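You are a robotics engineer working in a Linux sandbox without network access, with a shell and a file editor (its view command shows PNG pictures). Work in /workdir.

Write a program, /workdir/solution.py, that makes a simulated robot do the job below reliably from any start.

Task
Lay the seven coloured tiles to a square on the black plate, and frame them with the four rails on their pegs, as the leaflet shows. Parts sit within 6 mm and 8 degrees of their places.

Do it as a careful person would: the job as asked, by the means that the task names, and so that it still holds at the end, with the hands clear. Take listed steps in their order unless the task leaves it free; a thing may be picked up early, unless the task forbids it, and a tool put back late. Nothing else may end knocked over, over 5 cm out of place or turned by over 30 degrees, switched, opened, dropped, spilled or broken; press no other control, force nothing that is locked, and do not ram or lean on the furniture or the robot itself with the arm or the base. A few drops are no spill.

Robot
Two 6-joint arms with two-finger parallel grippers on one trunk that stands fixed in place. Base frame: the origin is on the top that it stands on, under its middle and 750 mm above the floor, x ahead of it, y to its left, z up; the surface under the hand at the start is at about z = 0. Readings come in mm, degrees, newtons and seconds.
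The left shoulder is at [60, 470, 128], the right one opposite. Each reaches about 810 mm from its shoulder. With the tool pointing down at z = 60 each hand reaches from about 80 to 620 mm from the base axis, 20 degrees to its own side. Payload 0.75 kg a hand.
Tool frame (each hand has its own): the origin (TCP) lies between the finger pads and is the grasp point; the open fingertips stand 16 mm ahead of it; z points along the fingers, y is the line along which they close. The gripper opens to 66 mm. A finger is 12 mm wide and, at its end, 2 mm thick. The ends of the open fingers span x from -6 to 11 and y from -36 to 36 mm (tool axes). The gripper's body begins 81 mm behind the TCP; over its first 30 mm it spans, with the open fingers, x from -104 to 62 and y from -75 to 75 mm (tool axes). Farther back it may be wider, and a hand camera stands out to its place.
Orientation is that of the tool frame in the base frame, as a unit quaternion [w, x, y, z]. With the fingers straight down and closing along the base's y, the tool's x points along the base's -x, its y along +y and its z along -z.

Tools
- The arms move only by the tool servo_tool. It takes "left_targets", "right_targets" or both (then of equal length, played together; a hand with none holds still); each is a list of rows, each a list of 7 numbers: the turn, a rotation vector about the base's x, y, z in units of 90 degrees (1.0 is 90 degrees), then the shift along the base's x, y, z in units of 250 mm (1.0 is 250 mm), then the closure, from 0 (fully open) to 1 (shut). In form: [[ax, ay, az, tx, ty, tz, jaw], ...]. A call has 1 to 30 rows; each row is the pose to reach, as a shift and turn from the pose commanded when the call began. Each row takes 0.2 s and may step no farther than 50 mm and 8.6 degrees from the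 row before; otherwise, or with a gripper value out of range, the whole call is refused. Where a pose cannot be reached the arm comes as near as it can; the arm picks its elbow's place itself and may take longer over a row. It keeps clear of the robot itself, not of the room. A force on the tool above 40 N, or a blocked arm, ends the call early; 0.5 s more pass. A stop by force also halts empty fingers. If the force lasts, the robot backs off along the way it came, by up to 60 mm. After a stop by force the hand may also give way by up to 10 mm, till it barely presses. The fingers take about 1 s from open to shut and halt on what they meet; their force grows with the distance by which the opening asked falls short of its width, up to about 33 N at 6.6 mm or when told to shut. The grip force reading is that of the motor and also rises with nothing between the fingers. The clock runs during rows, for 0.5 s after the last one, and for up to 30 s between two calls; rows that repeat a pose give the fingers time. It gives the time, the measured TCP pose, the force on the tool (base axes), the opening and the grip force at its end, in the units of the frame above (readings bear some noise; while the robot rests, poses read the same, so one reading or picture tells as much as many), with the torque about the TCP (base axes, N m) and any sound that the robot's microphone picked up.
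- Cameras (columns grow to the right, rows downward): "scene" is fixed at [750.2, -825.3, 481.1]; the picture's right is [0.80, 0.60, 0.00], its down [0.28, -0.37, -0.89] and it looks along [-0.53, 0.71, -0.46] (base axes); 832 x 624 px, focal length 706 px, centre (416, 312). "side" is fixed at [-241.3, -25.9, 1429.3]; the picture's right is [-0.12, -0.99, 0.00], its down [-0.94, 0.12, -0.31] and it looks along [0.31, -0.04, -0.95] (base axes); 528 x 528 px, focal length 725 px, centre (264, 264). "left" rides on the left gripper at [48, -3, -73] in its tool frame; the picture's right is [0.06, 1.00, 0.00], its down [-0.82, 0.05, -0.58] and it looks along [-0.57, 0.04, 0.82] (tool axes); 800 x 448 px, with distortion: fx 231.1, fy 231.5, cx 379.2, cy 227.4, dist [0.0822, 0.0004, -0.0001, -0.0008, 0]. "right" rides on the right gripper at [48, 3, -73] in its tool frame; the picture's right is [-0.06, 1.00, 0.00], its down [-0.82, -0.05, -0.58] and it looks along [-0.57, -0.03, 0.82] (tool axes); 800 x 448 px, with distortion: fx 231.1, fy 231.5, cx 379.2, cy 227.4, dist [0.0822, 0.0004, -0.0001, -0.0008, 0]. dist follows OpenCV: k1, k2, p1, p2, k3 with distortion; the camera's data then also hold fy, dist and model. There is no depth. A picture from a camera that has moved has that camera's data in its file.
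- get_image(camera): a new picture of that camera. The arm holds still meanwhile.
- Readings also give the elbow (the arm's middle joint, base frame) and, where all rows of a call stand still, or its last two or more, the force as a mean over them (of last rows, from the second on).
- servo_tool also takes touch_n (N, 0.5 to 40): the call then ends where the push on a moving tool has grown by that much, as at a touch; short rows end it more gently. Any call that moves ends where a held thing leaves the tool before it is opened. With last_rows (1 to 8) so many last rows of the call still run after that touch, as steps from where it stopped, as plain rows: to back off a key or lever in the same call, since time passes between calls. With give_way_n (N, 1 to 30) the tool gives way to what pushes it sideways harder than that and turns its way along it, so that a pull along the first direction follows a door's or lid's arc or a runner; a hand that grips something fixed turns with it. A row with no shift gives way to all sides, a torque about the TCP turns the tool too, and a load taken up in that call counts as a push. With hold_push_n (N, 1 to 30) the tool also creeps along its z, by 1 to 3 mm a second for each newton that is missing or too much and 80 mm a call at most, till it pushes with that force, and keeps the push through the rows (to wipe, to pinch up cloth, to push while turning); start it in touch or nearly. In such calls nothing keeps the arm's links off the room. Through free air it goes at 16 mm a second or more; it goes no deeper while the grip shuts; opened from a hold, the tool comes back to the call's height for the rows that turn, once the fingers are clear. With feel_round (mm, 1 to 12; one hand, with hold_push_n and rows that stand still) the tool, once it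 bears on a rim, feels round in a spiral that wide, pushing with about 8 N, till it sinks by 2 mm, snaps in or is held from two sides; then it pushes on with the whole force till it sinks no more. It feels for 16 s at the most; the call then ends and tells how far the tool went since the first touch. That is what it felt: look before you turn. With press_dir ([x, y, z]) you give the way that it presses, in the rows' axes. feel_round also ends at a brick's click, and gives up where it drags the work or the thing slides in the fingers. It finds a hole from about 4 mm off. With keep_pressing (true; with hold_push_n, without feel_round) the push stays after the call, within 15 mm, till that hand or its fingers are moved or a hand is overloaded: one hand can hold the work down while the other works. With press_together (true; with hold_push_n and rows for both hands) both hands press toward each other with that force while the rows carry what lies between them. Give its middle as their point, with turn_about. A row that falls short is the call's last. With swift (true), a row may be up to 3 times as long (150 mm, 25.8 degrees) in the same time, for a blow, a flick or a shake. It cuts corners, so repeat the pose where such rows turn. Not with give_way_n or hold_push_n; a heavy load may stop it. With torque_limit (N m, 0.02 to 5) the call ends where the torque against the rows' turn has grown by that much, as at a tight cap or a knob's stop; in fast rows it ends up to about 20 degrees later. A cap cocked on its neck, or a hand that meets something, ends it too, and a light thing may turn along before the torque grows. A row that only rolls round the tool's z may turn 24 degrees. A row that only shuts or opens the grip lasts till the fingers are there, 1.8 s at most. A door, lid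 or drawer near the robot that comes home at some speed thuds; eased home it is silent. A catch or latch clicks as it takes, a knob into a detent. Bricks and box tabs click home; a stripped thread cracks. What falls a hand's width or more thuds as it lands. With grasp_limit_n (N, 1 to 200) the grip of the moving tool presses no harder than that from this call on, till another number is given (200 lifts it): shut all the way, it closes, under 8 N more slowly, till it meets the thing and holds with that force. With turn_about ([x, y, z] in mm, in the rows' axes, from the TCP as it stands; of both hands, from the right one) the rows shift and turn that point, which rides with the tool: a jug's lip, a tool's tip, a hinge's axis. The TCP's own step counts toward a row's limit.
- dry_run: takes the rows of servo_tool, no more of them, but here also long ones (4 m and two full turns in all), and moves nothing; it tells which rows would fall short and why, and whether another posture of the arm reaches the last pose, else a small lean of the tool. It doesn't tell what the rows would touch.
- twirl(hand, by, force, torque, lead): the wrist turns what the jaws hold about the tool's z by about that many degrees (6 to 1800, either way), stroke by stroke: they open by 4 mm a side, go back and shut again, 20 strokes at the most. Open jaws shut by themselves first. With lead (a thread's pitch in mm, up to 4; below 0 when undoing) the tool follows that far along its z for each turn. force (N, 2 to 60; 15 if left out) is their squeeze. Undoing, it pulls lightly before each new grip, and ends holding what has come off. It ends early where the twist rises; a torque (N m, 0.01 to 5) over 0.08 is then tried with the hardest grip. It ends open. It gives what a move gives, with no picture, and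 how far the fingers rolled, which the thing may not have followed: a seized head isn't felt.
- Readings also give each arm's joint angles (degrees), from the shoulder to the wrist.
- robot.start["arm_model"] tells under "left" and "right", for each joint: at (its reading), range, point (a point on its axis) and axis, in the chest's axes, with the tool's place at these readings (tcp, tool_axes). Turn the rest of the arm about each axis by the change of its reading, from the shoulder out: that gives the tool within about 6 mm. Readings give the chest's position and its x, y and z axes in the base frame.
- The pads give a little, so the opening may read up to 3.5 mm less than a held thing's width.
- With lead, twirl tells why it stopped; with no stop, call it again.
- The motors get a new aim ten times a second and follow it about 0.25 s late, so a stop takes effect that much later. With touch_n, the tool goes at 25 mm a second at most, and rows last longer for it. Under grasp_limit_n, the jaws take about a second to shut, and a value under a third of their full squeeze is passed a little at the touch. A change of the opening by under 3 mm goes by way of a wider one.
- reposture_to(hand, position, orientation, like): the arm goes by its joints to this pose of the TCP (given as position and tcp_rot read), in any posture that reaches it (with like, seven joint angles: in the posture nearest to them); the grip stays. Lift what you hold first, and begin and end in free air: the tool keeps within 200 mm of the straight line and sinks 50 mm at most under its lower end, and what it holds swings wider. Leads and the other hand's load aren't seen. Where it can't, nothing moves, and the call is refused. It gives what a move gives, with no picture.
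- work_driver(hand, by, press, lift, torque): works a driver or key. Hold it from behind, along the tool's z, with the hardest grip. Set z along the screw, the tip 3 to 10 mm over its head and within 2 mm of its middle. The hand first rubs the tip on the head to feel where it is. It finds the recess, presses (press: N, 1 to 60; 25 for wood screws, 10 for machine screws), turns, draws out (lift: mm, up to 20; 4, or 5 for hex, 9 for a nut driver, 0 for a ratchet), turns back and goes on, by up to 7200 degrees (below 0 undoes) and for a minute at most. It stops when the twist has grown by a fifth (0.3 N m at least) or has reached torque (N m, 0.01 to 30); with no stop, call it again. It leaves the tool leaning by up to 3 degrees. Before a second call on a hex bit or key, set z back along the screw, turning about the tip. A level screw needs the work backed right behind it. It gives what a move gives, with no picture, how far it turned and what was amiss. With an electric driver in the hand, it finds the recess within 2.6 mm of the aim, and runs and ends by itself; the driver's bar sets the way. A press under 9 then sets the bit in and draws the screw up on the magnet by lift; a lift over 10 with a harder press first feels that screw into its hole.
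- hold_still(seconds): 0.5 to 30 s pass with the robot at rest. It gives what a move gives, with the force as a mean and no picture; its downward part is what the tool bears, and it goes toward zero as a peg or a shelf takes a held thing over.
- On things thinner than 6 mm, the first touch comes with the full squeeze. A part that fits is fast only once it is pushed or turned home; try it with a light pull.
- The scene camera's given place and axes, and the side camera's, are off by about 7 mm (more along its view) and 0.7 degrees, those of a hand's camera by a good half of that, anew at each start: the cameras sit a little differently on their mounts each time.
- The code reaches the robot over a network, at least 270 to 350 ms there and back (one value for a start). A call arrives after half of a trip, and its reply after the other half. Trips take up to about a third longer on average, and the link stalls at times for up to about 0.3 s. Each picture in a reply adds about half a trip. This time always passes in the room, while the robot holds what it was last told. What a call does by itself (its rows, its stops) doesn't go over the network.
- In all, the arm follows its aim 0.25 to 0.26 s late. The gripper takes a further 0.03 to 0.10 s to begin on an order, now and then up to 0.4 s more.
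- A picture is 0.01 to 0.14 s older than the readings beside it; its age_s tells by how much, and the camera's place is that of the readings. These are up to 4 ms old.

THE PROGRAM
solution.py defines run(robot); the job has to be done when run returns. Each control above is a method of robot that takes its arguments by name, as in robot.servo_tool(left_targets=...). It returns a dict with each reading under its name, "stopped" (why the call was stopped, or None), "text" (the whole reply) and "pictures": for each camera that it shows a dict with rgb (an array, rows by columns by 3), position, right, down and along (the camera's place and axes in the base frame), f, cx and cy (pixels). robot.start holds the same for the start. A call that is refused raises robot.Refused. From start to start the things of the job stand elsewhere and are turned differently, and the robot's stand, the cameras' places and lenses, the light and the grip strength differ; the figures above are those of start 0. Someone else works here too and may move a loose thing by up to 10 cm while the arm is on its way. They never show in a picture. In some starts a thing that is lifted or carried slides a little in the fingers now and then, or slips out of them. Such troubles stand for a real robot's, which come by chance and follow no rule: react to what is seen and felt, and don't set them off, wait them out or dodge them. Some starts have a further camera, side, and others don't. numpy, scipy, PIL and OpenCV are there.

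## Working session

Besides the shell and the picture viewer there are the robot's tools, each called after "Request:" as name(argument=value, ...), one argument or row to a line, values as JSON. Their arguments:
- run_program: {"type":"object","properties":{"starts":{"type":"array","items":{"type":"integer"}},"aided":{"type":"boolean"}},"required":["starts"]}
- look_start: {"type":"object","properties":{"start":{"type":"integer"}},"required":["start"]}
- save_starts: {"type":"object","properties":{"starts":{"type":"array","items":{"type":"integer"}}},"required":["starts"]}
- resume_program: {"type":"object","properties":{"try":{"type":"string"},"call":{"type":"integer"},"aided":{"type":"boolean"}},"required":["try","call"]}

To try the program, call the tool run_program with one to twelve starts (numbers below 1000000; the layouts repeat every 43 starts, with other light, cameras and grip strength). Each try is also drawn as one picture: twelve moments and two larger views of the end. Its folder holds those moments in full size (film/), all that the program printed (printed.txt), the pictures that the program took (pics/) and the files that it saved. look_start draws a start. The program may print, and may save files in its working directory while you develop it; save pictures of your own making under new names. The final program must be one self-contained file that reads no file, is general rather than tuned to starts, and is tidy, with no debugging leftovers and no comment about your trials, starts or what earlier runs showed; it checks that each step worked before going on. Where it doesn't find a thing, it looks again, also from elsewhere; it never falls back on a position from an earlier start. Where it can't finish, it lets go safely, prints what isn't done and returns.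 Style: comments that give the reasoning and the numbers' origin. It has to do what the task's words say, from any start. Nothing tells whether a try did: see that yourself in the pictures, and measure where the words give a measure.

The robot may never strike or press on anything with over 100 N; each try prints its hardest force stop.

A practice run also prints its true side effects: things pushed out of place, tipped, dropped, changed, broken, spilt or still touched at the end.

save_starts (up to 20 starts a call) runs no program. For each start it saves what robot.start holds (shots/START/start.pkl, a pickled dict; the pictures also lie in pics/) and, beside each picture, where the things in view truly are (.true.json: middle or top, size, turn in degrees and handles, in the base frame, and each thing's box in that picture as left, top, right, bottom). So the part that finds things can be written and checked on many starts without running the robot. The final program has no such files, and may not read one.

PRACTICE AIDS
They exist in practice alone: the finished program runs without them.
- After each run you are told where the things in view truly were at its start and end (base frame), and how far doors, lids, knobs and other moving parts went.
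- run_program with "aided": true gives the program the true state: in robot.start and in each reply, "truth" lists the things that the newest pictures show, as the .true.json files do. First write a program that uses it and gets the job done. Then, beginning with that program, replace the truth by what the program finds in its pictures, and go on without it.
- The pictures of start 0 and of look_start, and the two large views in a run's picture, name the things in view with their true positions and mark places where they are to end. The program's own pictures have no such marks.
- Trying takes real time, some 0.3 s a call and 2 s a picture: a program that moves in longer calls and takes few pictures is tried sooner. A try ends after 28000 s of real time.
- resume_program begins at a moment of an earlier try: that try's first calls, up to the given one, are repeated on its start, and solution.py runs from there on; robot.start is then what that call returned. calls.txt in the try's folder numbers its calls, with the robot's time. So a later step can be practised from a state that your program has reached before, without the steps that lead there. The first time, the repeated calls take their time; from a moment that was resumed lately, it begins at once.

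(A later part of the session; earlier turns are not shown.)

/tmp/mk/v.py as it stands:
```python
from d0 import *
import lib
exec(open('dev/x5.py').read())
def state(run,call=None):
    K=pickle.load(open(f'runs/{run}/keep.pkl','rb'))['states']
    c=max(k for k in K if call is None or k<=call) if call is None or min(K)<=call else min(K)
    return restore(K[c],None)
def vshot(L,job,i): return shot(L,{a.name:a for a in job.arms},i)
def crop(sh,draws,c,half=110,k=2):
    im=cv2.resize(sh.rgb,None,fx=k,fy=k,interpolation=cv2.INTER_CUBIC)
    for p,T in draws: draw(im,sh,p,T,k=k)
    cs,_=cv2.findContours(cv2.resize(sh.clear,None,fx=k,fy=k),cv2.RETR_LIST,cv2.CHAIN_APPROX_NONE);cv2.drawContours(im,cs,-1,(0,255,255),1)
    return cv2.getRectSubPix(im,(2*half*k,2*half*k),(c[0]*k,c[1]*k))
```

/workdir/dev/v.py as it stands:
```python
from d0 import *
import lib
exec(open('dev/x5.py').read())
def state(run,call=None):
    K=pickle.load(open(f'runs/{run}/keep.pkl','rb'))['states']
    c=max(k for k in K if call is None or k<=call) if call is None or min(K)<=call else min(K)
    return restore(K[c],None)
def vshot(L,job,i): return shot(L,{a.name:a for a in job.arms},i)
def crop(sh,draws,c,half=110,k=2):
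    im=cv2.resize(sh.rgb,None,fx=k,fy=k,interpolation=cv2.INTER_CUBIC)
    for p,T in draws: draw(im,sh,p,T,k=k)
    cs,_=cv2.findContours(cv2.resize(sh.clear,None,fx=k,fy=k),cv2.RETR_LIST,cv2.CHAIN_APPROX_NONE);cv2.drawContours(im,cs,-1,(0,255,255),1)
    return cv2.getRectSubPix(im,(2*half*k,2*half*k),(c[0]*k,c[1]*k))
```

```bash
cd /workdir; ls runs | tail -15; grep -n "inspect" runs/040_start179/notes.txt | tail -30; grep -n "inspect" runs/040_start198/notes.txt | tail -30
```

```text
037_start150
038_start150
039_start150
040_start173
040_start174
040_start177
040_start179
040_start180
040_start185
040_start190
040_start191
040_start193
040_start195
040_start197
040_start198
1371:[613]   inspected rail [-0.23 -0.37  0.23 -0.02] 0.05 False
1372:[613]   inspected rail [ 0.17 -0.27  0.53  0.03] 0.07 False
1373:[613]   inspected green [-0.12 -3.17  0.37 -0.11] 0.03 False
1374:[613]   inspected purple [ 1.34 -1.1   0.32 -0.12] 0.09 False
1375:[613]   inspected red [ 0.39 -1.27  0.58 -0.13] 0.03 False
1376:[613]   inspected orange [ 0.06 -2.72  0.63 -0.22] 0.01 False
1377:[613]   inspected yellow [-0.62 -3.67  0.44  0.02] 0.03 False
1378:[613]   inspected blue [ 1.03 -1.21  0.85 -0.24] 0.04 False
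1379:[613]   inspected pink [ 0.69 -1.43  0.77 -0.15] 0.05 False
1500:[670]   inspected rail [-0.12 -0.45  0.11 -0.  ] 0.03 False
1501:[670]   inspected rail [ 0.29 -0.19  0.38 -0.08] 0.06 False
1502:[670]   inspected rail [ 0.06 -0.23  0.4  -0.12] 0.06 False
1503:[670]   inspected green [-0.22 -2.95  0.33 -0.13] 0.04 False
1504:[670]   inspected purple [ 1.45 -1.38  0.56 -0.62] 0.03 False
1505:[670]   inspected red [ 0.24 -1.34  0.46 -0.1 ] 0.03 False
1506:[670]   inspected orange [-0.   -2.53  0.54 -0.23] 0.01 False
1507:[670]   inspected yellow [-0.81 -3.42  0.48 -0.16] 0.03 False
1508:[670]   inspected blue [ 0.86 -1.16  0.76 -0.13] 0.07 False
1509:[670]   inspected pink [ 0.43 -1.37  0.64 -0.13] 0.05 False
1621:[707]   inspected rail [-0.14 -0.08  0.48 -0.09] 0.05 False
1622:[707]   inspected rail [-0.34  0.15  0.32  0.25] 0.02 False
1623:[707]   inspected rail [ 0.61 -0.06  1.02 -0.19] 0.05 False
1624:[707]   inspected rail [ 0.1  -0.25  0.47 -0.15] 0.06 False
1625:[707]   inspected green [-0.25 -2.81  0.3  -0.18] 0.07 False
1626:[707]   inspected purple [ 5.43  2.93 -0.26 -1.4 ] 0.01 False
1627:[707]   inspected red [ 0.42 -1.43  0.37  0.36] 0.04 False
1628:[707]   inspected orange [ 0.03 -2.45  0.5  -0.34] 0.03 False
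1629:[707]   inspected yellow [-0.7  -3.34  0.53 -0.13] 0.01 False
1630:[707]   inspected blue [ 0.85 -1.1   0.85 -0.27] 0.04 False
1631:[707]   inspected pink [ 0.46 -1.39  0.63 -0.17] 0.09 False
1610:[860]   inspected rail [ 0.02 -0.32  0.15  0.16] 0.04 False
1611:[860]   inspected rail [ 0.02 -0.27  0.71  0.01] 0.08 False
1612:[860]   inspected green [ 0.77 -0.99  0.47  0.84] 0.04 False
1613:[860]   inspected purple [ 1.08 -1.78  0.58  0.17] 0.06 False
1614:[860]   inspected red [ 1.48 -0.85  0.86 -0.08] 0.04 False
1615:[860]   inspected orange [ 1.42 -1.31  0.62  0.19] 0.0 False
1616:[860]   inspected yellow [ 0.71 -1.49  0.22  1.09] 0.05 False
1617:[860]   inspected blue [ 1.36 -0.98  0.87 -0.19] 0.04 False
1618:[860]   inspected pink [ 0.38 -0.62  0.88 -0.1 ] 0.07 False
1706:[888]   inspected rail [ 0.21 -0.17  0.72 -0.2 ] 0.05 False
1707:[888]   inspected rail [-0.    0.13  0.67  0.05] 0.08 False
1708:[888]   inspected rail [ 0.07 -0.27  0.7   0.01] 0.03 False
1709:[888]   inspected green [ 0.76 -0.99  0.46  0.95] 0.09 False
1710:[888]   inspected purple [ 0.84 -1.67  0.29 -0.09] 0.02 False
1711:[888]   inspected red [ 1.65 -0.98  0.97 -0.05] 0.06 False
1712:[888]   inspected orange [ 1.54 -1.39  0.65  0.07] 0.02 False
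1713:[888]   inspected yellow [ 0.61 -1.41  0.27  1.25] 0.04 False
1714:[888]   inspected blue [ 1.41 -1.1   0.82 -0.21] 0.03 False
1715:[888]   inspected pink [ 0.37 -0.68  0.8  -0.11] 0.06 False
1906:[941]   inspected rail [ 0.18 -0.01  0.29 -0.19] 0.05 False
1907:[941]   inspected rail [-0.   -0.18  0.01  0.48] 0.06 False
1908:[941]   inspected rail [ 0.33 -0.51 -0.04  0.35] 0.06 False
1909:[941]   inspected rail [ 0.52 -0.01  0.09  0.13] 0.05 False
1910:[941]   inspected green [ 1.08 -1.08 -0.08  0.66] 0.05 False
1911:[941]   inspected purple [ 9.45  7.04  2.24 -0.07] 4.59 False
1912:[941]   inspected red [ 1.81 -0.6   0.64  0.21] 0.03 False
1913:[941]   inspected orange [ 1.75 -1.37  0.14  0.47] 0.04 False
1914:[941]   inspected yellow [ 0.97 -1.26 -0.    1.08] 0.01 False
1915:[941]   inspected blue [ 1.63 -1.4   0.01  0.17] 0.01 False
1916:[941]   inspected pink [ 0.54 -0.88  0.01  0.13] 0.01 False
```

```bash
cd /workdir; cat src/p9_eyes.py; cat src/p5_parts.py
```

```text
# ------------------------------------------------------- looking and finding

def view_pose(target, yaw, pitch, roll, distance):
    """A hand pose that has the target in the clear part of the picture, above the fingers."""
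    T = hand_pose((0, 0, 0), yaw, pitch, roll)
    return moved(T, target - apply(T, (45.0, 0, -94) + distance * np.array([-0.17, 0, 0.985])))


class Eyes(Hands):
    """Getting to know the table at the start, finding parts again, and checking those that are laid."""

    def get_to_know(self):
        """Look over the table with both hands, and calibrate them on their fingers and the plate."""
        scene, shots = self.scene, []
        for arm in self.arms:
            self.active = arm
            self.park()
        for arm in self.arms:
            own = self.sweep(arm)
            self.travel(arm, hand_pose((200, 260 * arm.side, 160), -90 * DEG * arm.side, -20 * DEG))
            arm.set_gap(16)
            arm.mount = find_mount(own + [arm.look()], arm.mount)
            arm.tint = np.median([shot.table / shot.table[1] for shot in own], axis=0) * TABLE_COLOUR[1] / TABLE_COLOUR
            arm.aim_gap(OPEN)
            shots += own
        for shot in shots:
            shot.update()
        plate = spot_plate([shot for shot in shots if abs(shot.hand[1, 3]) < 300])
        views = []
        for arm in self.arms[::-1]:
            plate = self.calibrate_arm(arm, plate, views)
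        shots += [shot for shot, _, _ in views]
        for shot in shots:
            shot.update()
        scene.anchor = plate
        scene.set_plate(plate)
        scene.find_leaflet(shots)
        scene.survey(shots)
        for arm in self.arms[::-1]:
            self.touch_plate(arm)
        keep(self)

    def touch_plate(self, arm):
        """The pictures leave the fingers' length open by a millimetre or two: a touch on the plate tells it."""
        scene = self.scene
        spots = [scene.plate.T @ hand_pose((x, y, PLATE_TOP), yaw * DEG)
                 for x, y, yaw in product((-70, -30, 10), (-75, -30, 10, 50), range(0, 360, 45))]
        spots = [T for T in spots if finger_room(T, (0, 0), scene.low_things(scene.plate, scene.board)) > 10]
        # From there the camera should look across the plate, as it will at work.
        middle = scene.plate.middle
        spot = min(spots, key=lambda T: self.planner.cost(arm, T) + norm(apply(T, (-30, 0, 0)) - middle) / 30)
        place = inv(scene.plate.T) @ spot
        arm.aim_gap(0)
        self.hover(arm, spot)
        spot = scene.plate.T @ place
        for height in (20, 6):
            arm.land(raised(spot, height), 0.9)
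        arm.go(raised(spot, -3.5), step=1.5, trust=0.0)         # presses with about 10 N
        length = arm.hand[2, 3] - spot[2, 3]
        note("touch", arm.name, place[:2, 3], yaw_of(place @ DOWN) / DEG, float(length), arm.force)
        arm.rise(45)
        arm.aim_gap(OPEN)
        if -2 < length < 3.5:
            arm.lengthen(length)

    def sweep(self, arm):
        """Pictures of this arm's half of the table, from well above all that stands on it."""
        shots = []
        arm.aim_gap(OPEN)
        for y, pitch in ((480, 0), (360, 0), (240, 0), (120, 0), (100, 24)):
            self.travel(arm, hand_pose((290, y * arm.side, 205 - 1.2 * pitch), -90 * DEG * arm.side, pitch * DEG))
            shots.append(arm.look())
        return shots

    def calibrate_arm(self, arm, plate, views):
        """Add this arm's views of the plate, from many sides, and refit its errors after each."""
        toward = unit((plate[:3, 3] - arm.shoulder) * (1, 1, 0))
        before, misses = len(views), np.zeros(1)
        for yaw, pitch, roll, distance in ((0, 15, 0, 290), (55, 10, 20, 260), (100, -10, 25, 230), (25, 10, 0, 190),
                                           (-55, 10, -20, 260), (-100, -10, -25, 230)):
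            T = view_pose(plate[:3, 3], arm.bearing(plate[:3, 3]) + yaw * DEG, pitch * DEG, roll * DEG, distance)
            places = (moved(T, -k * toward) for k in range(0, 200, 5))
            # The leaflet, not yet measured, stands behind the plate: the hand stays short of the plate's middle.
            T = next((T for T in places if self.planner.cost(arm, raised(T, -20)) < 7
                      and T[0, 3] < plate[0, 3] + 10), None)
            if T is None:
                continue
            self.travel(arm, T)
            shot = arm.look()
            rough = len(views) < before + 2
            guess, reaches = (spot_plate([shot]), (24, 14, 8, 5, 3, 2)) if rough else (plate, (10, 6, 3, 2))
            seen, information, good, _ = catch_plate(shot, guess, spread(15, 15, 5, 5), reaches)
            note(arm.name, yaw, "n", good, twist_of(inv(plate) @ seen) / [1, 1, 1, DEG, DEG, DEG])
            if good > 50:
                views.append((shot, inv(shot.camera) @ seen, information))
                plate, misses = calibrate(self.arms, views, plate)
        while misses.max() > 4 and len(views) > before:         # sound views miss by about 1
            del views[misses.argmax()]
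            plate, misses = calibrate(self.arms, views, plate) if views else (plate, np.zeros(1))
        note("calibrated", arm.name, misses, arm.errors / np.r_[[DEG] * 6, [1] * 6, [DEG] * 3])
        if len(views) < before + 4:
            raise Trouble(f"the {arm.name} camera's views of the plate do not agree")
        return plate

    def look_round(self, point, height, sides=2):
        """Look for the missing parts round a point. Returns the pictures."""
        scene, shots = self.scene, self.examine(point, height, sides)
        if not shots:
            return shots
        if not self.plate_seen:
            self.find_plate()
        grid = Grid(point[0] - 200, point[0] + 200, point[1] - 200, point[1] + 200, 2.5)
        layers = {z: scene.views(shots, grid, z) for z in range(5, 42, 6)}
        for part in scene.missing() * 2:        # twice, since a part that lies on another helps to explain it
            if part.T is None:
                scene.spot(part, layers, grid)
                part.laid = part.T is not None and self.in_place(part)
        scene.chart(scene.views(shots, scene.grid, 4), 4)
        return shots

    def search_all_over(self):
        """Look over the whole table from above, and then spot by spot from close by."""
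        scene, missing = self.scene, self.scene.missing()
        scene.survey([shot for arm in self.arms for shot in self.sweep(arm)])
        for part in missing:
            part.laid = part.T is not None and self.in_place(part)
            if part.T is None and part.hint is not None:
                self.look_round(part.hint, 85)
        for y, x in product(range(-390, 391, 130), (110, 240, 370, 500)):
            if scene.missing():
                self.look_round(np.array([x, y, 0.0]), 110)

    def examine(self, point, height, sides=2):
        """Close pictures of a place from several sides; the loose parts there are measured anew."""
        shots = list(islice(self.overlook(point, height), sides))
        for shot in shots:
            self.review(shot, point, 120)
        return shots

    def lies_flat(self, part):
        return abs(self.offset(part)[2]) < 2.3 and tilt_of(self.place_of(part)) < 2.5 * DEG

    def in_place(self, part):
        """Whether a rail sits on its pegs, or a tile can be slid home; its edge may still ride on a neighbour."""
        if part.is_rail:
            part.home = min(RAIL_HOMES, key=lambda home: norm(home[:2, 3] - self.place_of(part)[:2, 3]))
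        x, y, z, yaw = self.offset(part)
        if part.is_rail:
            return bool(np.hypot(x, y) < 3 and abs(yaw) < 3 and self.lies_flat(part))
        askew = 15 + 10 * min(part.missed, 2)       # one that the fingers do not get round has to be pushed straight
        return bool(np.hypot(x, y) < 26 and abs(yaw) < askew and abs(z) < 4
                    and tilt_of(part.T) < 12 * DEG and not part.flipped)

    def inspect(self):
        """Measure the laid parts from two sides or more, which also shows if one rides on another."""
        scene, shots, cameras = self.scene, [], []
        # The later parts come first: if one rides on an earlier one, it hides that one's edge.
        unsure = laid = [part for part in scene.parts[::-1]
                         if part.laid and all(other.laid for other in scene.lying_on(part))]
        if not laid:
            return
        for shot in self.overlook(scene.anchor[:3, 3], 105):
            if not self.plate_seen:
                before = scene.anchor
                self.find_plate()
                if norm(scene.anchor[:2, 3] - before[:2, 3]) > 5:
                    return self.inspect()
                continue
            # Pictures from different postures agree best if each is referred to the plate that it shows.
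            shots.append(shot)
            cameras.append(inv(scene.plate.T) @ shot.camera)
            scene.set_plate(scene.anchor)
            for view, camera in zip(shots, cameras):
                view.camera = scene.anchor @ camera
            if len(shots) > 1:
                unsure = [part for part in unsure if not scene.measure(part, shots, part.T, (9, 6, 4, 2, 2), 0.6)]
                if not unsure:
                    break
        for part in laid:
            note("  inspected", part.name, self.offset(part), tilt_of(part.T) / DEG, part in unsure)
            part.laid = self.in_place(part)
            if part in unsure and not scene.measure(part, shots, part.T, (3, 2, 2), 0.35):      # rails hide edges
                part.lose()
        if not all(part.laid for part in laid):
            raise Trouble(" and ".join(str(part) for part in laid if not part.laid) + " left the proper place")


# --------------------------------------------------------------------- parts

# Corners of the tiles in the leaflet's square of 128 mm, in the plate frame, in steps of 32 mm.
TILES = {"pink": [(2, 2), (0, 0), (2, -2)], "blue": [(2, -2), (0, 0), (-2, -2)],
         "yellow": [(2, 2), (0, 2), (1, 1)], "orange": [(0, 0), (-1, 1), (-1, -1)],
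         "red": [(-1, 1), (-2, 0), (-2, -2), (-1, -1)], "purple": [(0, 2), (-2, 2), (-2, 0)],
         "green": [(0, 2), (-1, 1), (0, 0), (1, 1)]}
TILE_HEIGHT, TILE_INSET = 5.0, 0.2          # a tile is cut that much under its place, on each side
RAIL_HALF, RAIL_HEIGHT = np.array([73.0, 9.0]), 12.0
HOLES, HOLE_RADIUS = np.array([[45.0, 0], [-45.0, 0]]), 4.5
# The rails' places in the leaflet's order: far, right, left, near.
RAIL_HOMES = [flat(0, 0, k * np.pi / 2) @ flat(73.4, 9.1, np.pi / 2, PLATE_TOP) for k in (0, 3, 1, 2)]
# Hue range, least saturation, and range of brightness over the table's, after white balance.
COLOURS = {"red": (-6, 13, 0.4, 0.6, 9), "orange": (19, 32, 0.3, 0.93, 9), "rail": (17, 32, 0.28, 0.2, 0.9),
           "table": (36, 50, 0.25, 0.45, 9), "yellow": (55, 72, 0.4, 0.7, 9), "green": (85, 120, 0.18, 0.7, 9),
           "blue": (150, 215, 0.1, 0.88, 9), "purple": (270, 310, 0.3, 0.55, 9), "pink": (316, 345, 0.35, 0.6, 9),
           "board": (160, 215, 0.1, 0.4, 0.9), "matt table": (36, 50, 0.47, 0.45, 9)}


def coloured(shot, rgb, name, slack=0.0):
    """How well colours of this picture suit the named thing, from 0 to 1; slack widens the ranges."""
    hsv = cv2.cvtColor(np.float32(rgb / shot.arm.tint).reshape(1, -1, 3), cv2.COLOR_RGB2HSV).reshape(rgb.shape)
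    first, last, saturation, dim, bright = COLOURS[name]
    off = abs(wrap(hsv[..., 0] - (first + last) / 2, 360)) - (last - first) / 2 - 12 * slack
    light = hsv[..., 2] / shot.light
    return ramp(off, 3, -1) * ramp(hsv[..., 1] / saturation + slack / 2, 0.7, 1.1) * \
        ramp(np.minimum(light - dim, bright - light) + 0.4 * slack, -0.06, 0.04)


def same(rgb, other, lenient=False):
    """How alike two colours are, from 0 to 1; lenient allows for shade."""
    light = (rgb.sum(axis=-1) + 10) / (other.sum(axis=-1) + 10)
    cast = norm(rgb / light[..., None] - other, axis=-1) / (norm(other, axis=-1) + 1)
    return ramp(abs(np.log(light)) - 0.5 * lenient, 0.4, 0.15) * ramp(cast - 0.06 * lenient, 0.14, 0.06)


def outline_of(name, flipped=False):
    """A part's outline round its centre of area; flipped, as it lies on its face."""
    if name == "rail":
        return box(-1, 1, -1, 1) * RAIL_HALF
    corners = 32.0 * np.array(TILES[name])
    n, before = normals(corners), np.roll(normals(corners), 1, axis=0)
    outline = corners - corners.mean(axis=0) - TILE_INSET * (n + before) / (1 + np.sum(n * before, axis=1))[:, None]
    return outline[::-1] * (-1, 1) if flipped else outline


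class Part(Body):
    """A tile or rail. Its frame lies under its centre of area; folds is its number of like turns."""

    def __init__(self, name):
        self.name, self.is_rail = name, name == "rail"
        self.laid = False       # whether it has been brought to its place on the plate
        self.last = None        # while it is missing: where it was last seen or held ...
        self.hint = None        # ... and where the latest pictures show something like it
        self.missed = 0         # how often in a row the fingers have closed without it; they then go lower
        self.folds = {"green": 4, "red": 2, "rail": 2}.get(name, 1)
        self.home = RAIL_HOMES[0] if self.is_rail else flat(*32.0 * np.mean(TILES[name], axis=0), z=PLATE_TOP)
        self.shape(False)

    def shape(self, flipped):
        """Set up the geometry. Only the red parallelogram differs from its mirror image."""
        super().__init__(outline_of(self.name, flipped), RAIL_HEIGHT if self.is_rail else TILE_HEIGHT)
        self.flipped = flipped
        if not self.is_rail:
            # The corners are rounded, which matters where a tip comes near a peg.
            sides = unit(np.roll(self.outline, -1, axis=0) - self.outline)
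            blunt = np.vstack([self.outline + 1.5 * sides, self.outline - 1.5 * np.roll(sides, 1, axis=0)])
            self.corners = np.vstack([at_height(blunt, 0), at_height(blunt, TILE_HEIGHT)])
        # Points along the edges, each with the two faces that meet there; faces -2 and -1 are top and bottom.
        edges = []
        for i, (a, b) in enumerate(zip(self.outline, np.roll(self.outline, -1, axis=0))):
            length = norm(b - a)
            for t in np.linspace(3.5, length - 3.5, int(np.clip(length / 3.5, 3, 20))) / length:
                edges += [((*(a + t * (b - a)), z), (i, face)) for z, face in ((self.height, -2), (0, -1))]
            if self.is_rail:
                edges += [((*b, z), (i, (i + 1) % 4)) for z in (3, 6, 9)]
        self.edge_points, self.edge_faces = map(np.array, zip(*edges))
        self.samples = self.edge_points[self.edge_faces[:, 1] == -2, :2]
        self.grasps = grasps_of(self)

    def __str__(self):
        return "a rail" if self.is_rail else f"the {self.name} tile"

    def lose(self, near=None):
        self.last, self.hint = self.middle if near is None else near, None
        self.T, self.laid = None, False

    def alike(self, T):
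        """All poses in which the part covers the same place."""
        return [T @ flat(0, 0, k * 2 * np.pi / self.folds) for k in range(self.folds)]

    def rolled(self, T, angle):
        middle = flat(0, 0, 0, self.height / 2)
        return T @ middle @ pose(rot_x(angle)) @ inv(middle)

    def resting(self, T, floor, roll):
        """The part level on a floor about where it is at T; a rail may be rolled about its length."""
        x, y, _ = apply(T, (0, 0, self.height / 2))
        T = self.rolled(flat(x, y, yaw_of(T)), roll)
        return raised(T, floor - apply(T, self.corners)[:, 2].min())


def part_sightings(shot, part, T, reach, bodies, lifted):
    """The edges of the part, and rims of its holes, that this picture shows; and how many it should.

    A lying tile's sides are in shade, so its top face stands out. A rail's or a lifted
    tile's are nearly as bright as the top, and there the silhouette is the clear line.
    """
    M = inv(shot.camera) @ T
    eye = inv(M)[:3, 3]
    facing = part.normals @ eye - part.offsets > 0
    silhouette = lifted or part.is_rail

    def in_view(points):
        return shot.shows(apply(T, points), [body for body in bodies if body is not part])

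    points, (side, face) = part.edge_points, part.edge_faces.T
    along = np.cross(part.normals[side], part.normals[face])
    outward = part.normals[side] + silhouette * part.normals[face]
    # Where something nearer to the camera comes close to an edge, its outline would pass for that edge.
    nearer = outward * (1, 1, 0) * np.sign((eye - points) * outward @ (1, 1, 0))[:, None]
    clear = facing[side] != facing[face] if silhouette else face == -2
    clear &= in_view(points) & in_view(points + 2.5 * nearer)
    points, along, outward, wanted = points[clear], along[clear], outward[clear], clear.sum()
    inner = at_height(np.vstack([0.3 * part.samples, 0.7 * part.samples]), part.height / (1 + (T[2, 2] < 0.9)))
    inner = inner[in_view(inner)]
    if not wanted or len(inner) < 4:
        return [], wanted
    rgb = shot.colours(shot.pixels(apply(M, inner))[None])[0]
    rgb = rgb[coloured(shot, rgb, part.name, slack=float(reach < 7 or lifted)) > 0.5]
    if len(rgb) < 0.25 * len(inner):
        return [], wanted
    own = np.median(rgb, axis=0)
    index, planes, _ = shot.trace(M, points, along, outward, reach,
                                  lambda a, b: same(a, own, silhouette) * (1 - 0.65 * same(b, own)))
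    sightings = [(shot, shot.camera, points[index], planes, np.full(len(index), 0.5))]
    if part.is_rail and reach < 7 and norm(eye) < 260 and abs(eye[2] - part.height / 2) > 0.35 * norm(eye):
        outward = np.tile(at_height(ring(1, 10), 0), (2, 1))
        points = at_height(np.repeat(HOLES, 10, axis=0), part.height * facing[-2]) + HOLE_RADIUS * outward
        clear = in_view(points)
        points, outward = points[clear], outward[clear]
        index, planes, count = shot.trace(M, points, np.cross((0, 0, 1), outward), outward, min(reach, 4),
                                          lambda a, b: same(b, own, True) * (1 - same(a, b)))
        sightings.append((shot, shot.camera, points[index], planes, np.full(len(index), 1.0)))
        wanted += count
    return sightings, wanted


def fit_part(shots, part, prior, doubt, reaches, bodies=(), lifted=False):
    """The part's pose, the share of its visible outline that bears it out, and what doubt remains, in mm."""
    T = prior
    for reach in reaches:
        found = [part_sightings(shot, part, T, reach, bodies, lifted) for shot in shots]
        T, information, miss = fit_pose(T, sum((f[0] for f in found), []), prior, doubt, max(0.6, reach / 4))
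    support = np.sum(abs(miss) < 1.0) / max(sum(f[1] for f in found), 15)
    variance = np.diag(inv(information + inv(doubt)))
    return T, support, np.sqrt(variance[0] + variance[1] + 30 ** 2 * variance[5])
```

```bash
cd /workdir; cat dev/insp.py dev/insp2.py dev/show.py; tail -40 runs/040_start198/notes.txt; ls runs/040_start198 runs/040_start198/pics | tail -30
```

```text
from v import *
def views(run,job,L,calls):
    sc=job.scene;shots=[]
    nt=lib.note;lib.note=lambda *a:None
    for c in calls:
        s=vshot(L,job,c);sc.refit_plate(s);s.camera=sc.anchor@inv(sc.plate.T)@s.camera;shots.append(s);sc.set_plate(sc.anchor)
    lib.note=nt
    return shots
def put(job,name,x,y,yaw=0):
    p=job.scene.tiles[name];k=round(wrap(yaw_of(job.place_of(p)))/(2*np.pi/p.folds))
    p.T=job.scene.plate.T@moved(p.home,(x,y,0))@flat(0,0,yaw*DEG+k*2*np.pi/p.folds);p.laid=True;return p
if __name__=='__main__':
    run='034_start39';L=log(run);job=state(run,659);sc=job.scene
    shots=views(run,job,L,[656,659])
    put(job,'yellow',-.18,3.05,.46);g=put(job,'green',.21,1.2)
    T0=g.T
    for i,n in enumerate(g.normals[:-2]):
      for out in (0,3):
        a=np.cross((0,0,1),n);w=np.ptp(g.corners@n)
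        T=T0@pose(turn(-a*np.arcsin(6/w)),n*out);T=raised(T,PLATE_TOP-apply(T,g.corners)[:,2].min())
        for doubt,reach in ((spread(3,1,1,3),(6,4,2,2)),(spread(5,3,3,6),(9,6,4,2,2))):
            X,s,d=fit_part(shots,g,T,doubt,reach,sc.parts);g.T=X
            print(i,out,round(s,2),job.offset(g),round(tilt_of(X)/DEG,1),(X[:3,:3]@n)[2].round(2));g.T=T0
from insp import *
import re
for d in sorted(glob.glob('runs/'+sys.argv[1]+'*'))[int(sys.argv[2])::2]:
    run=d[5:];L=log(run);N=open(d+'/notes.txt').read().split('\n');K=pickle.load(open(d+'/keep.pkl','rb'))['states'];n=0
    for c in sorted(K):
        if not any(l.startswith(f'[{c}]   inspected') for l in N): continue
        job=restore(K[c],None);sc=job.scene
        calls=[]
        for i in range(c,0,-1):
            if L[i][0]=='get_image':
                if abs(vshot(L,job,i).hand[2,3]-105)>12: break
                calls.insert(0,i)
                if len(calls)==2: break
        if len(calls)<2: continue
        shots=views(run,job,L,calls);txt=[]
        lib.note=lambda *a:txt.append(a)
        for p in list(sc.tiles.values())[::-1]:
            if p.laid:
                a=job.offset(p);p.T=p.resting(p.T,PLATE_TOP,0);sc.measure(p,shots,p.T,(9,6,4,2,2),0.6);n+=1
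                if not job.lies_flat(p) or norm(job.offset(p)-a)>1.5: print(run,c,p.name,a,job.offset(p),round(tilt_of(p.T)/DEG,1),txt[-1][-1],flush=True)
    print(run,n,flush=True)
# usage: show.py run i j k ...  (call numbers of pictures; negative = from the end)
from u import *
L=log(sys.argv[1]);P=[i for i,e in enumerate(L) if e[0]=='get_image']
idx=[P[int(a)] if int(a)<0 else min(P,key=lambda p:abs(p-int(a))) for a in sys.argv[2:]];print(idx)
sheet([pic(L[i])['rgb'][:330,130:630] for i in idx],min(3,len(idx)),1)
[939]   laid rail [ 0.54  0.17  0.1  -0.18] 0.86
[939]   measure rail [313.89 148.76  14.32] 179.72 tilt 0.02 0.83 0.28 [0.83 0.86 0.3  0.83]
[939]   measure rail [249.2   66.15  14.56] -89.88 tilt 0.01 0.91 0.14 [0.91 0.94]
[939]   measure rail [331.77   1.48  13.76] 0.16 tilt 0.03 0.92 0.26 [0.92 0.95]
[939]   measure rail [396.12  84.07  14.69] 89.95 tilt 0.07 0.96 0.14 [0.96 0.99]
[939]   measure green [323.58 106.24  14.47] 0.75 tilt 0.04 0.99 0.24 [0.99 1.02]
[939]   measure purple [280.95 116.17  14.37] -0.05 tilt 0.01 0.56 0.35 [ 0.56  0.59 -0.23 -0.26  0.37]
[939]   measure red [276.39  58.7   14.64] -179.84 tilt 0.03 0.79 0.26 [0.79 0.82 0.26 0.24 0.79]
[939]   measure orange [302.77  74.1   14.59] 0.06 tilt 0.0 0.98 0.25 [0.98 1.01]
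[939]   measure yellow [355.51 127.13  14.21] 0.87 tilt 0.04 0.92 0.29 [0.92 0.95]
[939]   measure blue [323.91  31.74  14.91] -0.13 tilt 0.04 0.85 0.2 [0.85 0.88 0.29 0.29 0.85]
[939]   measure pink [365.78  74.6   14.86] -0.07 tilt 0.05 0.94 0.19 [0.94 0.97]
[940] move left [323.77  90.39 105.  ] -90.0 1 miss [0.48 2.09 1.39] None
[941]   plate [322.6   75.27] [-0.05 -0.06  0.32  0.01  0.1  -0.02] 250 258
[941]   laid pink [ 0.54 -0.88  0.01  0.13] 0.95
[941]   laid blue [ 1.63 -1.4   0.01  0.17] 0.92
[941]   laid yellow [ 0.97 -1.26 -0.    1.08] 0.96
[941]   laid orange [ 1.75 -1.37  0.14  0.47] 0.98
[941]   laid red [ 1.81 -0.6   0.64  0.21] 0.55
[941]   laid purple [ 4.28  1.3  -0.14  0.19] 0.73
[941]   laid green [ 1.08 -1.08 -0.08  0.66] 1.0
[941]   laid rail [ 0.52 -0.01  0.09  0.13] 0.97
[941]   laid rail [ 0.33 -0.51 -0.04  0.35] 0.96
[941]   laid rail [-0.   -0.18  0.01  0.48] 0.74
[941]   laid rail [ 0.18 -0.01  0.29 -0.19] 0.94
[941]   measure purple [289.42 125.    16.24] -0.12 tilt 4.59 0.83 0.3 [0.38 0.66 0.62 0.68 0.44]
[941]   inspected rail [ 0.18 -0.01  0.29 -0.19] 0.05 False
[941]   inspected rail [-0.   -0.18  0.01  0.48] 0.06 False
[941]   inspected rail [ 0.33 -0.51 -0.04  0.35] 0.06 False
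[941]   inspected rail [ 0.52 -0.01  0.09  0.13] 0.05 False
[941]   inspected green [ 1.08 -1.08 -0.08  0.66] 0.05 False
[941]   inspected purple [ 9.45  7.04  2.24 -0.07] 4.59 False
[941]   inspected red [ 1.81 -0.6   0.64  0.21] 0.03 False
[941]   inspected orange [ 1.75 -1.37  0.14  0.47] 0.04 False
[941]   inspected yellow [ 0.97 -1.26 -0.    1.08] 0.01 False
[941]   inspected blue [ 1.63 -1.4   0.01  0.17] 0.01 False
[941]   inspected pink [ 0.54 -0.88  0.01  0.13] 0.01 False
[941] KEPT
[944] move left [270. 440. 210.] -45.0 1 miss [-1.17 -1.39 -4.17] None
[944] real 2388.01 cpu 151.1
943_right.json
943_right.png
950_right.json
950_right.png
953_left.json
953_left.png
956_left.json
956_left.png
958_left.json
958_left.png
964_left.json
964_left.png
966_left.json
966_left.png
968_left.json
968_left.png
970_left.json
970_left.png
972_left.json
972_left.png
976_left.json
976_left.png
982_left.json
982_left.png
986_left.json
986_left.png
991_left.json
991_left.png
997_left.json
997_left.png
```

```bash
cd /workdir; cd dev >/dev/null; cd ..; python3 dev/show.py 040_start198 937 939 941; cat src/p6_scene.py
```

```text
[936, 939, 941]


# ----------------------------------------------------------------- the scene

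LEAFLET_HALF, LEAFLET_LENGTH, LEAFLET_LEAN = 211.0, 300.0, 28 * DEG     # an A3 sheet on a stand
BOARD_TOP = 10.0


class Scene:
    """What lies where on the table, as far as the pictures have shown it."""

    def __init__(self):
        self.plate = Body(box(-1, 1, -1, 1) * PLATE_HALF, PLATE_TOP)
        self.anchor = None          # the plate's level pose, which each picture then refines
        self.pegs = [Body(ring(PEG_RADIUS + 0.2, 8), PEG_TOP) for _ in PEGS]
        self.board = Body(box(-95, 95, -100, 100), BOARD_TOP)
        ridge = LEAFLET_LENGTH * np.array([np.sin(LEAFLET_LEAN), np.cos(LEAFLET_LEAN)])
        self.leaflet = Body(np.array([(0, 0), (210, 0), ridge]), 2 * LEAFLET_HALF)      # lies on its side
        self.tiles = {name: Part(name) for name in TILES}
        self.rails = [Part("rail") for _ in range(4)]
        self.parts = [*self.tiles.values(), *self.rails]
        self.grid = Grid(-60, 680, -520, 520, 2.5)
        self.known = np.zeros(self.grid.shape, bool)      # cells that show the bare table or one of these things

    def set_plate(self, T):
        for part in self.parts:
            if part.laid:
                part.T = T @ inv(self.plate.T) @ part.T
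        self.plate.T = T
        for peg, place in zip(self.pegs, PEGS):
            peg.T = T @ flat(*place)

    def low_things(self, *but):
        return [b for b in (self.plate, self.board, *self.pegs, *self.parts) if b.T is not None and b not in but]

    def missing(self):
        return [part for part in self.parts if part.T is None]

    def loose(self):
        return [part for part in self.parts if part.T is not None and not part.laid]

    def floor_at(self, point):
        """Height of the plate, board or table under a point."""
        return max([b.height for b in (self.plate, self.board)
                    if b.T is not None and outside(point, b.footprint) < 0], default=0.0)

    def find_leaflet(self, shots):
        """Slide the sheet's outline about behind the plate until white paper ends just there."""
        papers = []
        for shot in shots:
            rgb = np.float32(shot.rgb / shot.arm.tint)
            top = rgb.max(axis=2)
            papers.append(ramp(np.ptp(rgb, axis=2) / (top + 1), 0.25, 0.15) * ramp(top, 110, 150))

        def border(inset):
            half = LEAFLET_HALF - inset
            face = [(0, y, inset) for y in np.linspace(-200, 200, 40)] + \
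                [(0, y, z) for y in (-half, half) for z in np.linspace(10, 230, 30)]
            return np.array(face) @ rot_y(LEAFLET_LEAN).T

        inner, outer = (np.vstack([border(sign * d) for d in (2, 5, 10)]) for sign in (1, -1))

        def contrast(x):
            total = 0
            for shot, paper in zip(shots, papers):
                a, b = (shot.project(apply(self.plate.T @ flat(*x), p)) for p in (inner, outer))
                both = shot.sees(a) & shot.sees(b)
                total += paper[tuple(np.int32(a[both] + 0.5).T[::-1])].sum()
                total -= paper[tuple(np.int32(b[both] + 0.5).T[::-1])].sum()
            return total

        x = np.array([PLATE_HALF + 70, 0.0, 0.0])
        for ranges in ((70, 200, 20 * DEG), (30, 100, 6 * DEG), (8, 12, 2 * DEG)):
            for step in np.diag(ranges):
                x = max((x + k * step for k in np.linspace(-1, 1, 41)), key=contrast)
        note("leaflet", x, float(contrast(x)))
        if contrast(x) > 100:
            self.leaflet.T = self.plate.T @ flat(*x) @ pose(rot_x(np.pi / 2), (0, LEAFLET_HALF, 0))

    def views(self, shots, grid, z):
        """Each picture as it falls on the plane at height z, with a weight for each cell."""
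        points = np.dstack([grid.points, np.full(grid.shape, z)])
        result = []
        for shot in shots:
            rgb, seen = grid.view(shot, z)
            eye = shot.camera[:3, 3]
            if self.leaflet.T is not None:
                seen &= ~self.leaflet.hides(eye, points)
            glare = ramp(rgb.min(axis=-1), 190, 235)
            result.append((shot, rgb, seen * (1.02 - glare) * ramp(norm(points - eye, axis=-1), 520, 200) ** 2))
        return result

    @staticmethod
    def evidence(views, name):
        """From -1 to 1 for each cell, whether it has the named colour; 0 where no picture tells."""
        votes = sum(weight * (2 * coloured(shot, rgb, name) - 1) for shot, rgb, weight in views)
        return votes / (sum(weight for _, _, weight in views) + 0.01)

    def survey(self, shots):
        """Find the board, the bare table and all parts that are still unknown."""
        low, high = self.views(shots, self.grid, 4), self.views(shots, self.grid, 16)
        if self.board.T is None:
            middle = self.views(shots, self.grid, BOARD_TOP)
            evidence = np.maximum(self.evidence(middle, "board"), -0.5 - 0.5 * self.evidence(middle, "table"))
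            evidence[self.grid.mask(self.plate.footprint)] = -1
            score, x, y, yaw = self.grid.match(evidence, self.board.outline, 10, np.arange(-90, 90, 2) * DEG)
            note("board", float(score), x, y, yaw / DEG)
            self.board.T = flat(x, y, yaw) if score > 0.3 else None
        for part in self.parts * 2:         # twice, since a part that lies on another helps to explain it
            if part.T is None:
                self.spot(part, {16: high} if part.is_rail else {4: low}, self.grid)
        self.chart(low, 12)

    def chart(self, views, margin):
        """Take as known what shows the bare table, and the things found with a margin for their shadows."""
        # The wooden toys are as pale as the table in a lamp's glare, but they are so from every side.
        matt = np.max([coloured(shot, rgb, "matt table") * (weight > 0) for shot, rgb, weight in views], axis=0)
        self.known |= (matt > 0.5) & (self.evidence(views, "table") > 0.2)
        brush = np.ones((2 * round(margin / self.grid.cell) + 1,) * 2, np.uint8)
        for body in self.low_things():
            self.known |= cv2.dilate(np.uint8(self.grid.mask(body.footprint)), brush) > 0

    def spot(self, part, layers, grid):
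        """Match the part's shape to its colour's patches, and keep the first whose outline fits.

        layers holds the views for each height at which the part's top may be.
        """
        evidence = {z: self.evidence(views, part.name) for z, views in layers.items()}
        for other, layer in product(self.parts, evidence.values()):
            if other is not part and other.T is not None:
                # Another part may hide this one, or lie under it; a rail is never found twice.
                there = grid.mask(other.footprint)
                layer[there] = -1 if other.name == part.name else 0.7 * layer[there].clip(0)
        yaws = np.arange(0, 360 / part.folds, 3 if part.is_rail else 8) * DEG
        for attempt in range(3):
            score, x, y, yaw, z, flipped = max(
                (*grid.match(evidence[z], outline_of(part.name, flipped), 6, yaws), z, flipped)
                for z, flipped in product(layers, {False, part.name == "red"}))
            if score < 0.2:
                break
            if flipped != part.flipped:
                part.shape(flipped)
            guess = flat(x, y, yaw, max(z - part.height, self.floor_at(np.array([x, y]))))
            if not attempt:
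                part.hint = guess[:3, 3]
            shots = sorted((shot for shot, _, _ in layers[z]),
                           key=lambda shot: -np.mean(shot.sees(shot.project(apply(guess, part.corners))))
                           / norm(shot.camera[:3, 3] - guess[:3, 3]) ** 2)[:3]
            there = grid.mask(hull(apply(guess, part.corners)))
            if evidence[z][there].mean() > 0.15 and self.measure(part, shots, guess, (9, 6, 4, 2, 2)):
                note("spot", part.name, float(score), z, flipped, float(evidence[z][there].mean()), part.middle, tilt_of(part.T) / DEG)
                return
            for layer in evidence.values():
                layer[there] = -1

    def spot_on_edge(self, part, shots):
        """Where a fallen tile stands on an edge, with x across it: a thin line has its colour from foot to top."""
        x, y = part.last[:2]
        grid, floor = Grid(x - 100, x + 100, y - 100, y + 100, 1.0), self.floor_at(part.last[:2])
        possible, shown = np.ones(grid.shape, bool), np.zeros(grid.shape, int)
        for height in (5, 11, 17):
            for shot, rgb, weight in self.views(shots, grid, floor + height):
                shaded = np.max([coloured(shot, gain * rgb, part.name) for gain in (1, 1.4, 2)], axis=0)
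                there = cv2.dilate(np.uint8(shaded > 0.5), np.ones((3, 3), np.uint8)) > 0
                possible &= there | (weight == 0)
                shown += there & (weight > 0)
        count, labels = cv2.connectedComponents(np.uint8(possible & (shown >= 3)))
        for patch in (labels == label for label in range(1, count)):
            if np.sum(shown[patch] >= 6) > 100:
                (across, along), axes = np.linalg.eigh(np.cov(grid.points[patch].T))
                note("  on edge", grid.points[patch].mean(axis=0), patch.sum(), np.sqrt([across, along]))
                if across < 3 ** 2 and along > 9 ** 2:      # a toy cube of the same colour is 7 mm each way
                    return flat(*grid.points[patch].mean(axis=0), np.arctan2(axes[1, 0], axes[0, 0]), floor)
        return None

    def propped(self, part, T):
        """Whether the part, at T, rests on the edge of something or on another part."""
        footprint, middle = hull(apply(T, part.corners)), apply(T, (0, 0, part.height / 2))

        def under(body):
            if body not in self.parts:
                return outside(middle, body.footprint) > -3
            return body.middle[2] < middle[2] or body.laid and not (part.laid and part.is_rail >= body.is_rail)

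        # To lean on a thing, a touch is enough; and the board's edge is known to some 5 mm only.
        margin = np.interp(tilt_of(T) / DEG, (2, 4, 10, 12, 55, 60), (-1.5, 1, 1, 6, 6, -1.5))
        return any(gap_between(footprint, body.footprint) < margin and under(body)
                   for body in self.low_things(part, *self.pegs))

    def measure(self, part, shots, guess, reaches, least=0.5):
        """Fit a part that lies somewhere, and keep its pose if the pictures bear it out.

        The right pose mostly explains 0.9 of the outline, a wrong roll of a rail only one
        of its long edges. Where two poses do equally well, the plainer one is taken.
        """
        def level(T, on_side=False):
            """On a floor of known height, three of the six unknowns are settled."""
            doubt = np.diag([4, 0.7, 4, 0.004, 0.05, 0.004]) ** 2 if on_side else spread(4, 0.7, 0.2, 3)
            T = part.resting(T, self.floor_at(T[:2, 3]), np.pi / 2 * on_side)
            fit = fit_part(shots, part, T, doubt, reaches, self.parts)
            return fit[1] - 0.3 * self.propped(part, fit[0]) - 0.1 * on_side, fit

        def slanting(T):
            doubt = spread(5, 5, 6, 6) if part.is_rail and not part.laid else spread(5, 3, 3, 6)
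            fit = T, support, _ = fit_part(shots, part, T, doubt, reaches, self.parts)
            rating = support - (0.06 if self.propped(part, T) else 0.26) - 0.08 * ramp(tilt_of(T) / DEG, 12, 30)
            if part.laid:       # heights over the plate are good to a millimetre: it neither sinks in nor floats
                heights = apply(T, at_height(part.outline, 0))[:, 2] - floor
                rating -= 0.3 * ramp(heights.min(), -0.8, -2.5) + 0.3 * ramp(heights.max(), 5, 3)
            return rating, fit

        floor = self.floor_at(guess[:2, 3])
        rated = [level(guess)]
        if part.laid:       # it has most likely stayed; a wide search may take the shade of a rail for its edge
            stayed = part.resting(guess, floor, 0)
            fit = fit_part(shots, part, stayed, spread(1.5, 0.7, 0.2, 1.5), (3, 2, 2), self.parts)
            rated.append((fit[1] + 0.03, fit))
        elif tilt_of(guess) > 4 * DEG:      # a slant that was seen before is not given up for one that does no better
            fit = fit_part(shots, part, guess, spread(4, 4, 1, 3), reaches, self.parts)
            rated.append((fit[1] - 0.06, fit))
        if max(rating for rating, _ in rated) < 0.93:
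            rolls = (0, 35, -35, 90) if part.is_rail and not part.laid else (0,)
            starts = [part.resting(guess, floor, roll * DEG) for roll in rolls]
            starts += [guess] * bool(tilt_of(guess) > DEG or guess[2, 3] > floor + 2)
            if part.laid and not part.is_rail:
                starts.append(raised(starts[0], TILE_HEIGHT / 2))
            elif not part.laid and self.propped(part, starts[0]):
                starts.append(raised(starts[0], TILE_HEIGHT))
            loose = [slanting(start) for start in starts]
            T = max(loose, key=lambda item: item[1][1])[1][0]
            rated += loose + [level(T, tilt_of(T) > 60 * DEG)]
        T, support, doubt = max(rated, key=lambda item: item[0])[1]
        note("  measure", part.name, T[:3, 3], yaw_of(T) / DEG, "tilt", tilt_of(T) / DEG, float(support), float(doubt), np.array([r[0] for r in rated]))
        if support > least and doubt < 4:
            part.T = T if T[2, 2] > 0 else part.rolled(T, np.pi)
            return True
        return False

    def lying_on(self, part):
        """The parts that overlap this one from above."""
        return [other for other in self.parts if other is not part and other.T is not None
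                and other.middle[2] > part.middle[2] + 1 and gap_between(part.footprint, other.footprint) < -1.5]

    def refit_plate(self, shot):
        """Follow the plate, which is loose and also seems to shift a little with the arm's posture.

        Returns whether the picture shows it where it is now taken to be.
        """
        T, _, good, wanted = near = fit_plate(shot, self.anchor, spread(0.8, 0.6, 0.15, 0.25), (4, 2), self.parts)
        if good < 0.9 * wanted or norm(T[:2, 3] - self.anchor[:2, 3]) > 1.2:
            wide = fit_plate(shot, self.anchor, spread(4, 0.6, 0.15, 1.5), (12, 8, 4, 2), self.parts)
            if firmness(wide) > firmness(near):
                T, _, good, wanted = wide
                self.anchor = flat(*T[:2, 3], yaw_of(T))
        note("  plate", self.anchor[:2, 3], twist_of(inv(self.anchor) @ T) / [1, 1, 1, DEG, DEG, DEG], good, wanted)
        self.set_plate(T)
        return good >= 0.6 * wanted - 4

    def strange(self, points):
        """The share of the ground under these points' hull that may bear something unknown."""
        there = self.grid.mask(hull(points))
        return 1 - self.known[there].sum() / max(there.sum(), 1)

    def room(self, bodies=()):
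        """For each cell, how far it is from anything unknown and from these bodies."""
        free = cv2.medianBlur(np.uint8(self.known), 5)
        for body in bodies:
            free[self.grid.mask(body.footprint)] = 0
        return cv2.distanceTransform(free, cv2.DIST_L2, 3) * self.grid.cell

    def can_slide(self, part, shift):
        """Whether the part, slid by the shift, meets nothing, and stays on the plate or ends on the bare table."""
        start, end, middle = part.footprint, part.footprint + shift[:2], part.middle + shift
        swept, bottom = hull(np.vstack([start, end])), apply(part.T, part.corners)[:, 2].min()
        on_plate = bottom > PLATE_TOP - 2 and outside(middle, self.plate.footprint) < -15
        for body in self.low_things(part):
            before, between, after = (gap_between(outline, body.footprint) for outline in (start, swept, end))
            if after < 10 and not on_plate or body.top > bottom + 1.5 and between < min(before, 4) - 0.5:
                return False
        return self.strange(swept) < 0.02 and abs(middle[1]) < 470      # between the arms' feet

    def free_places(self, part, yaw):
        """Poses in which the part would lie flat on the table or the board, with room for fingers."""
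        points = self.grid.points[::5, ::5].reshape(-1, 2)
        outline = part.outline @ rot_z(yaw)[:2, :2].T
        rim = np.vstack([outline, (outline + np.roll(outline, 1, axis=0)) / 2])[:, None] + points
        floor = np.where(self.room()[self.grid.index(rim)].min(axis=0) > 20, 0.0, np.nan)
        for body in self.low_things(part):
            inside = (outside(rim, body.footprint).max(axis=0) < -6) & (body is self.board)
            floor[(gap_between(outline, body.footprint, points) < 14) & ~inside] = np.nan
            floor[inside] += body.height
        return [flat(x, y, yaw, z) for (x, y), z in zip(points, floor) if z >= 0]
```

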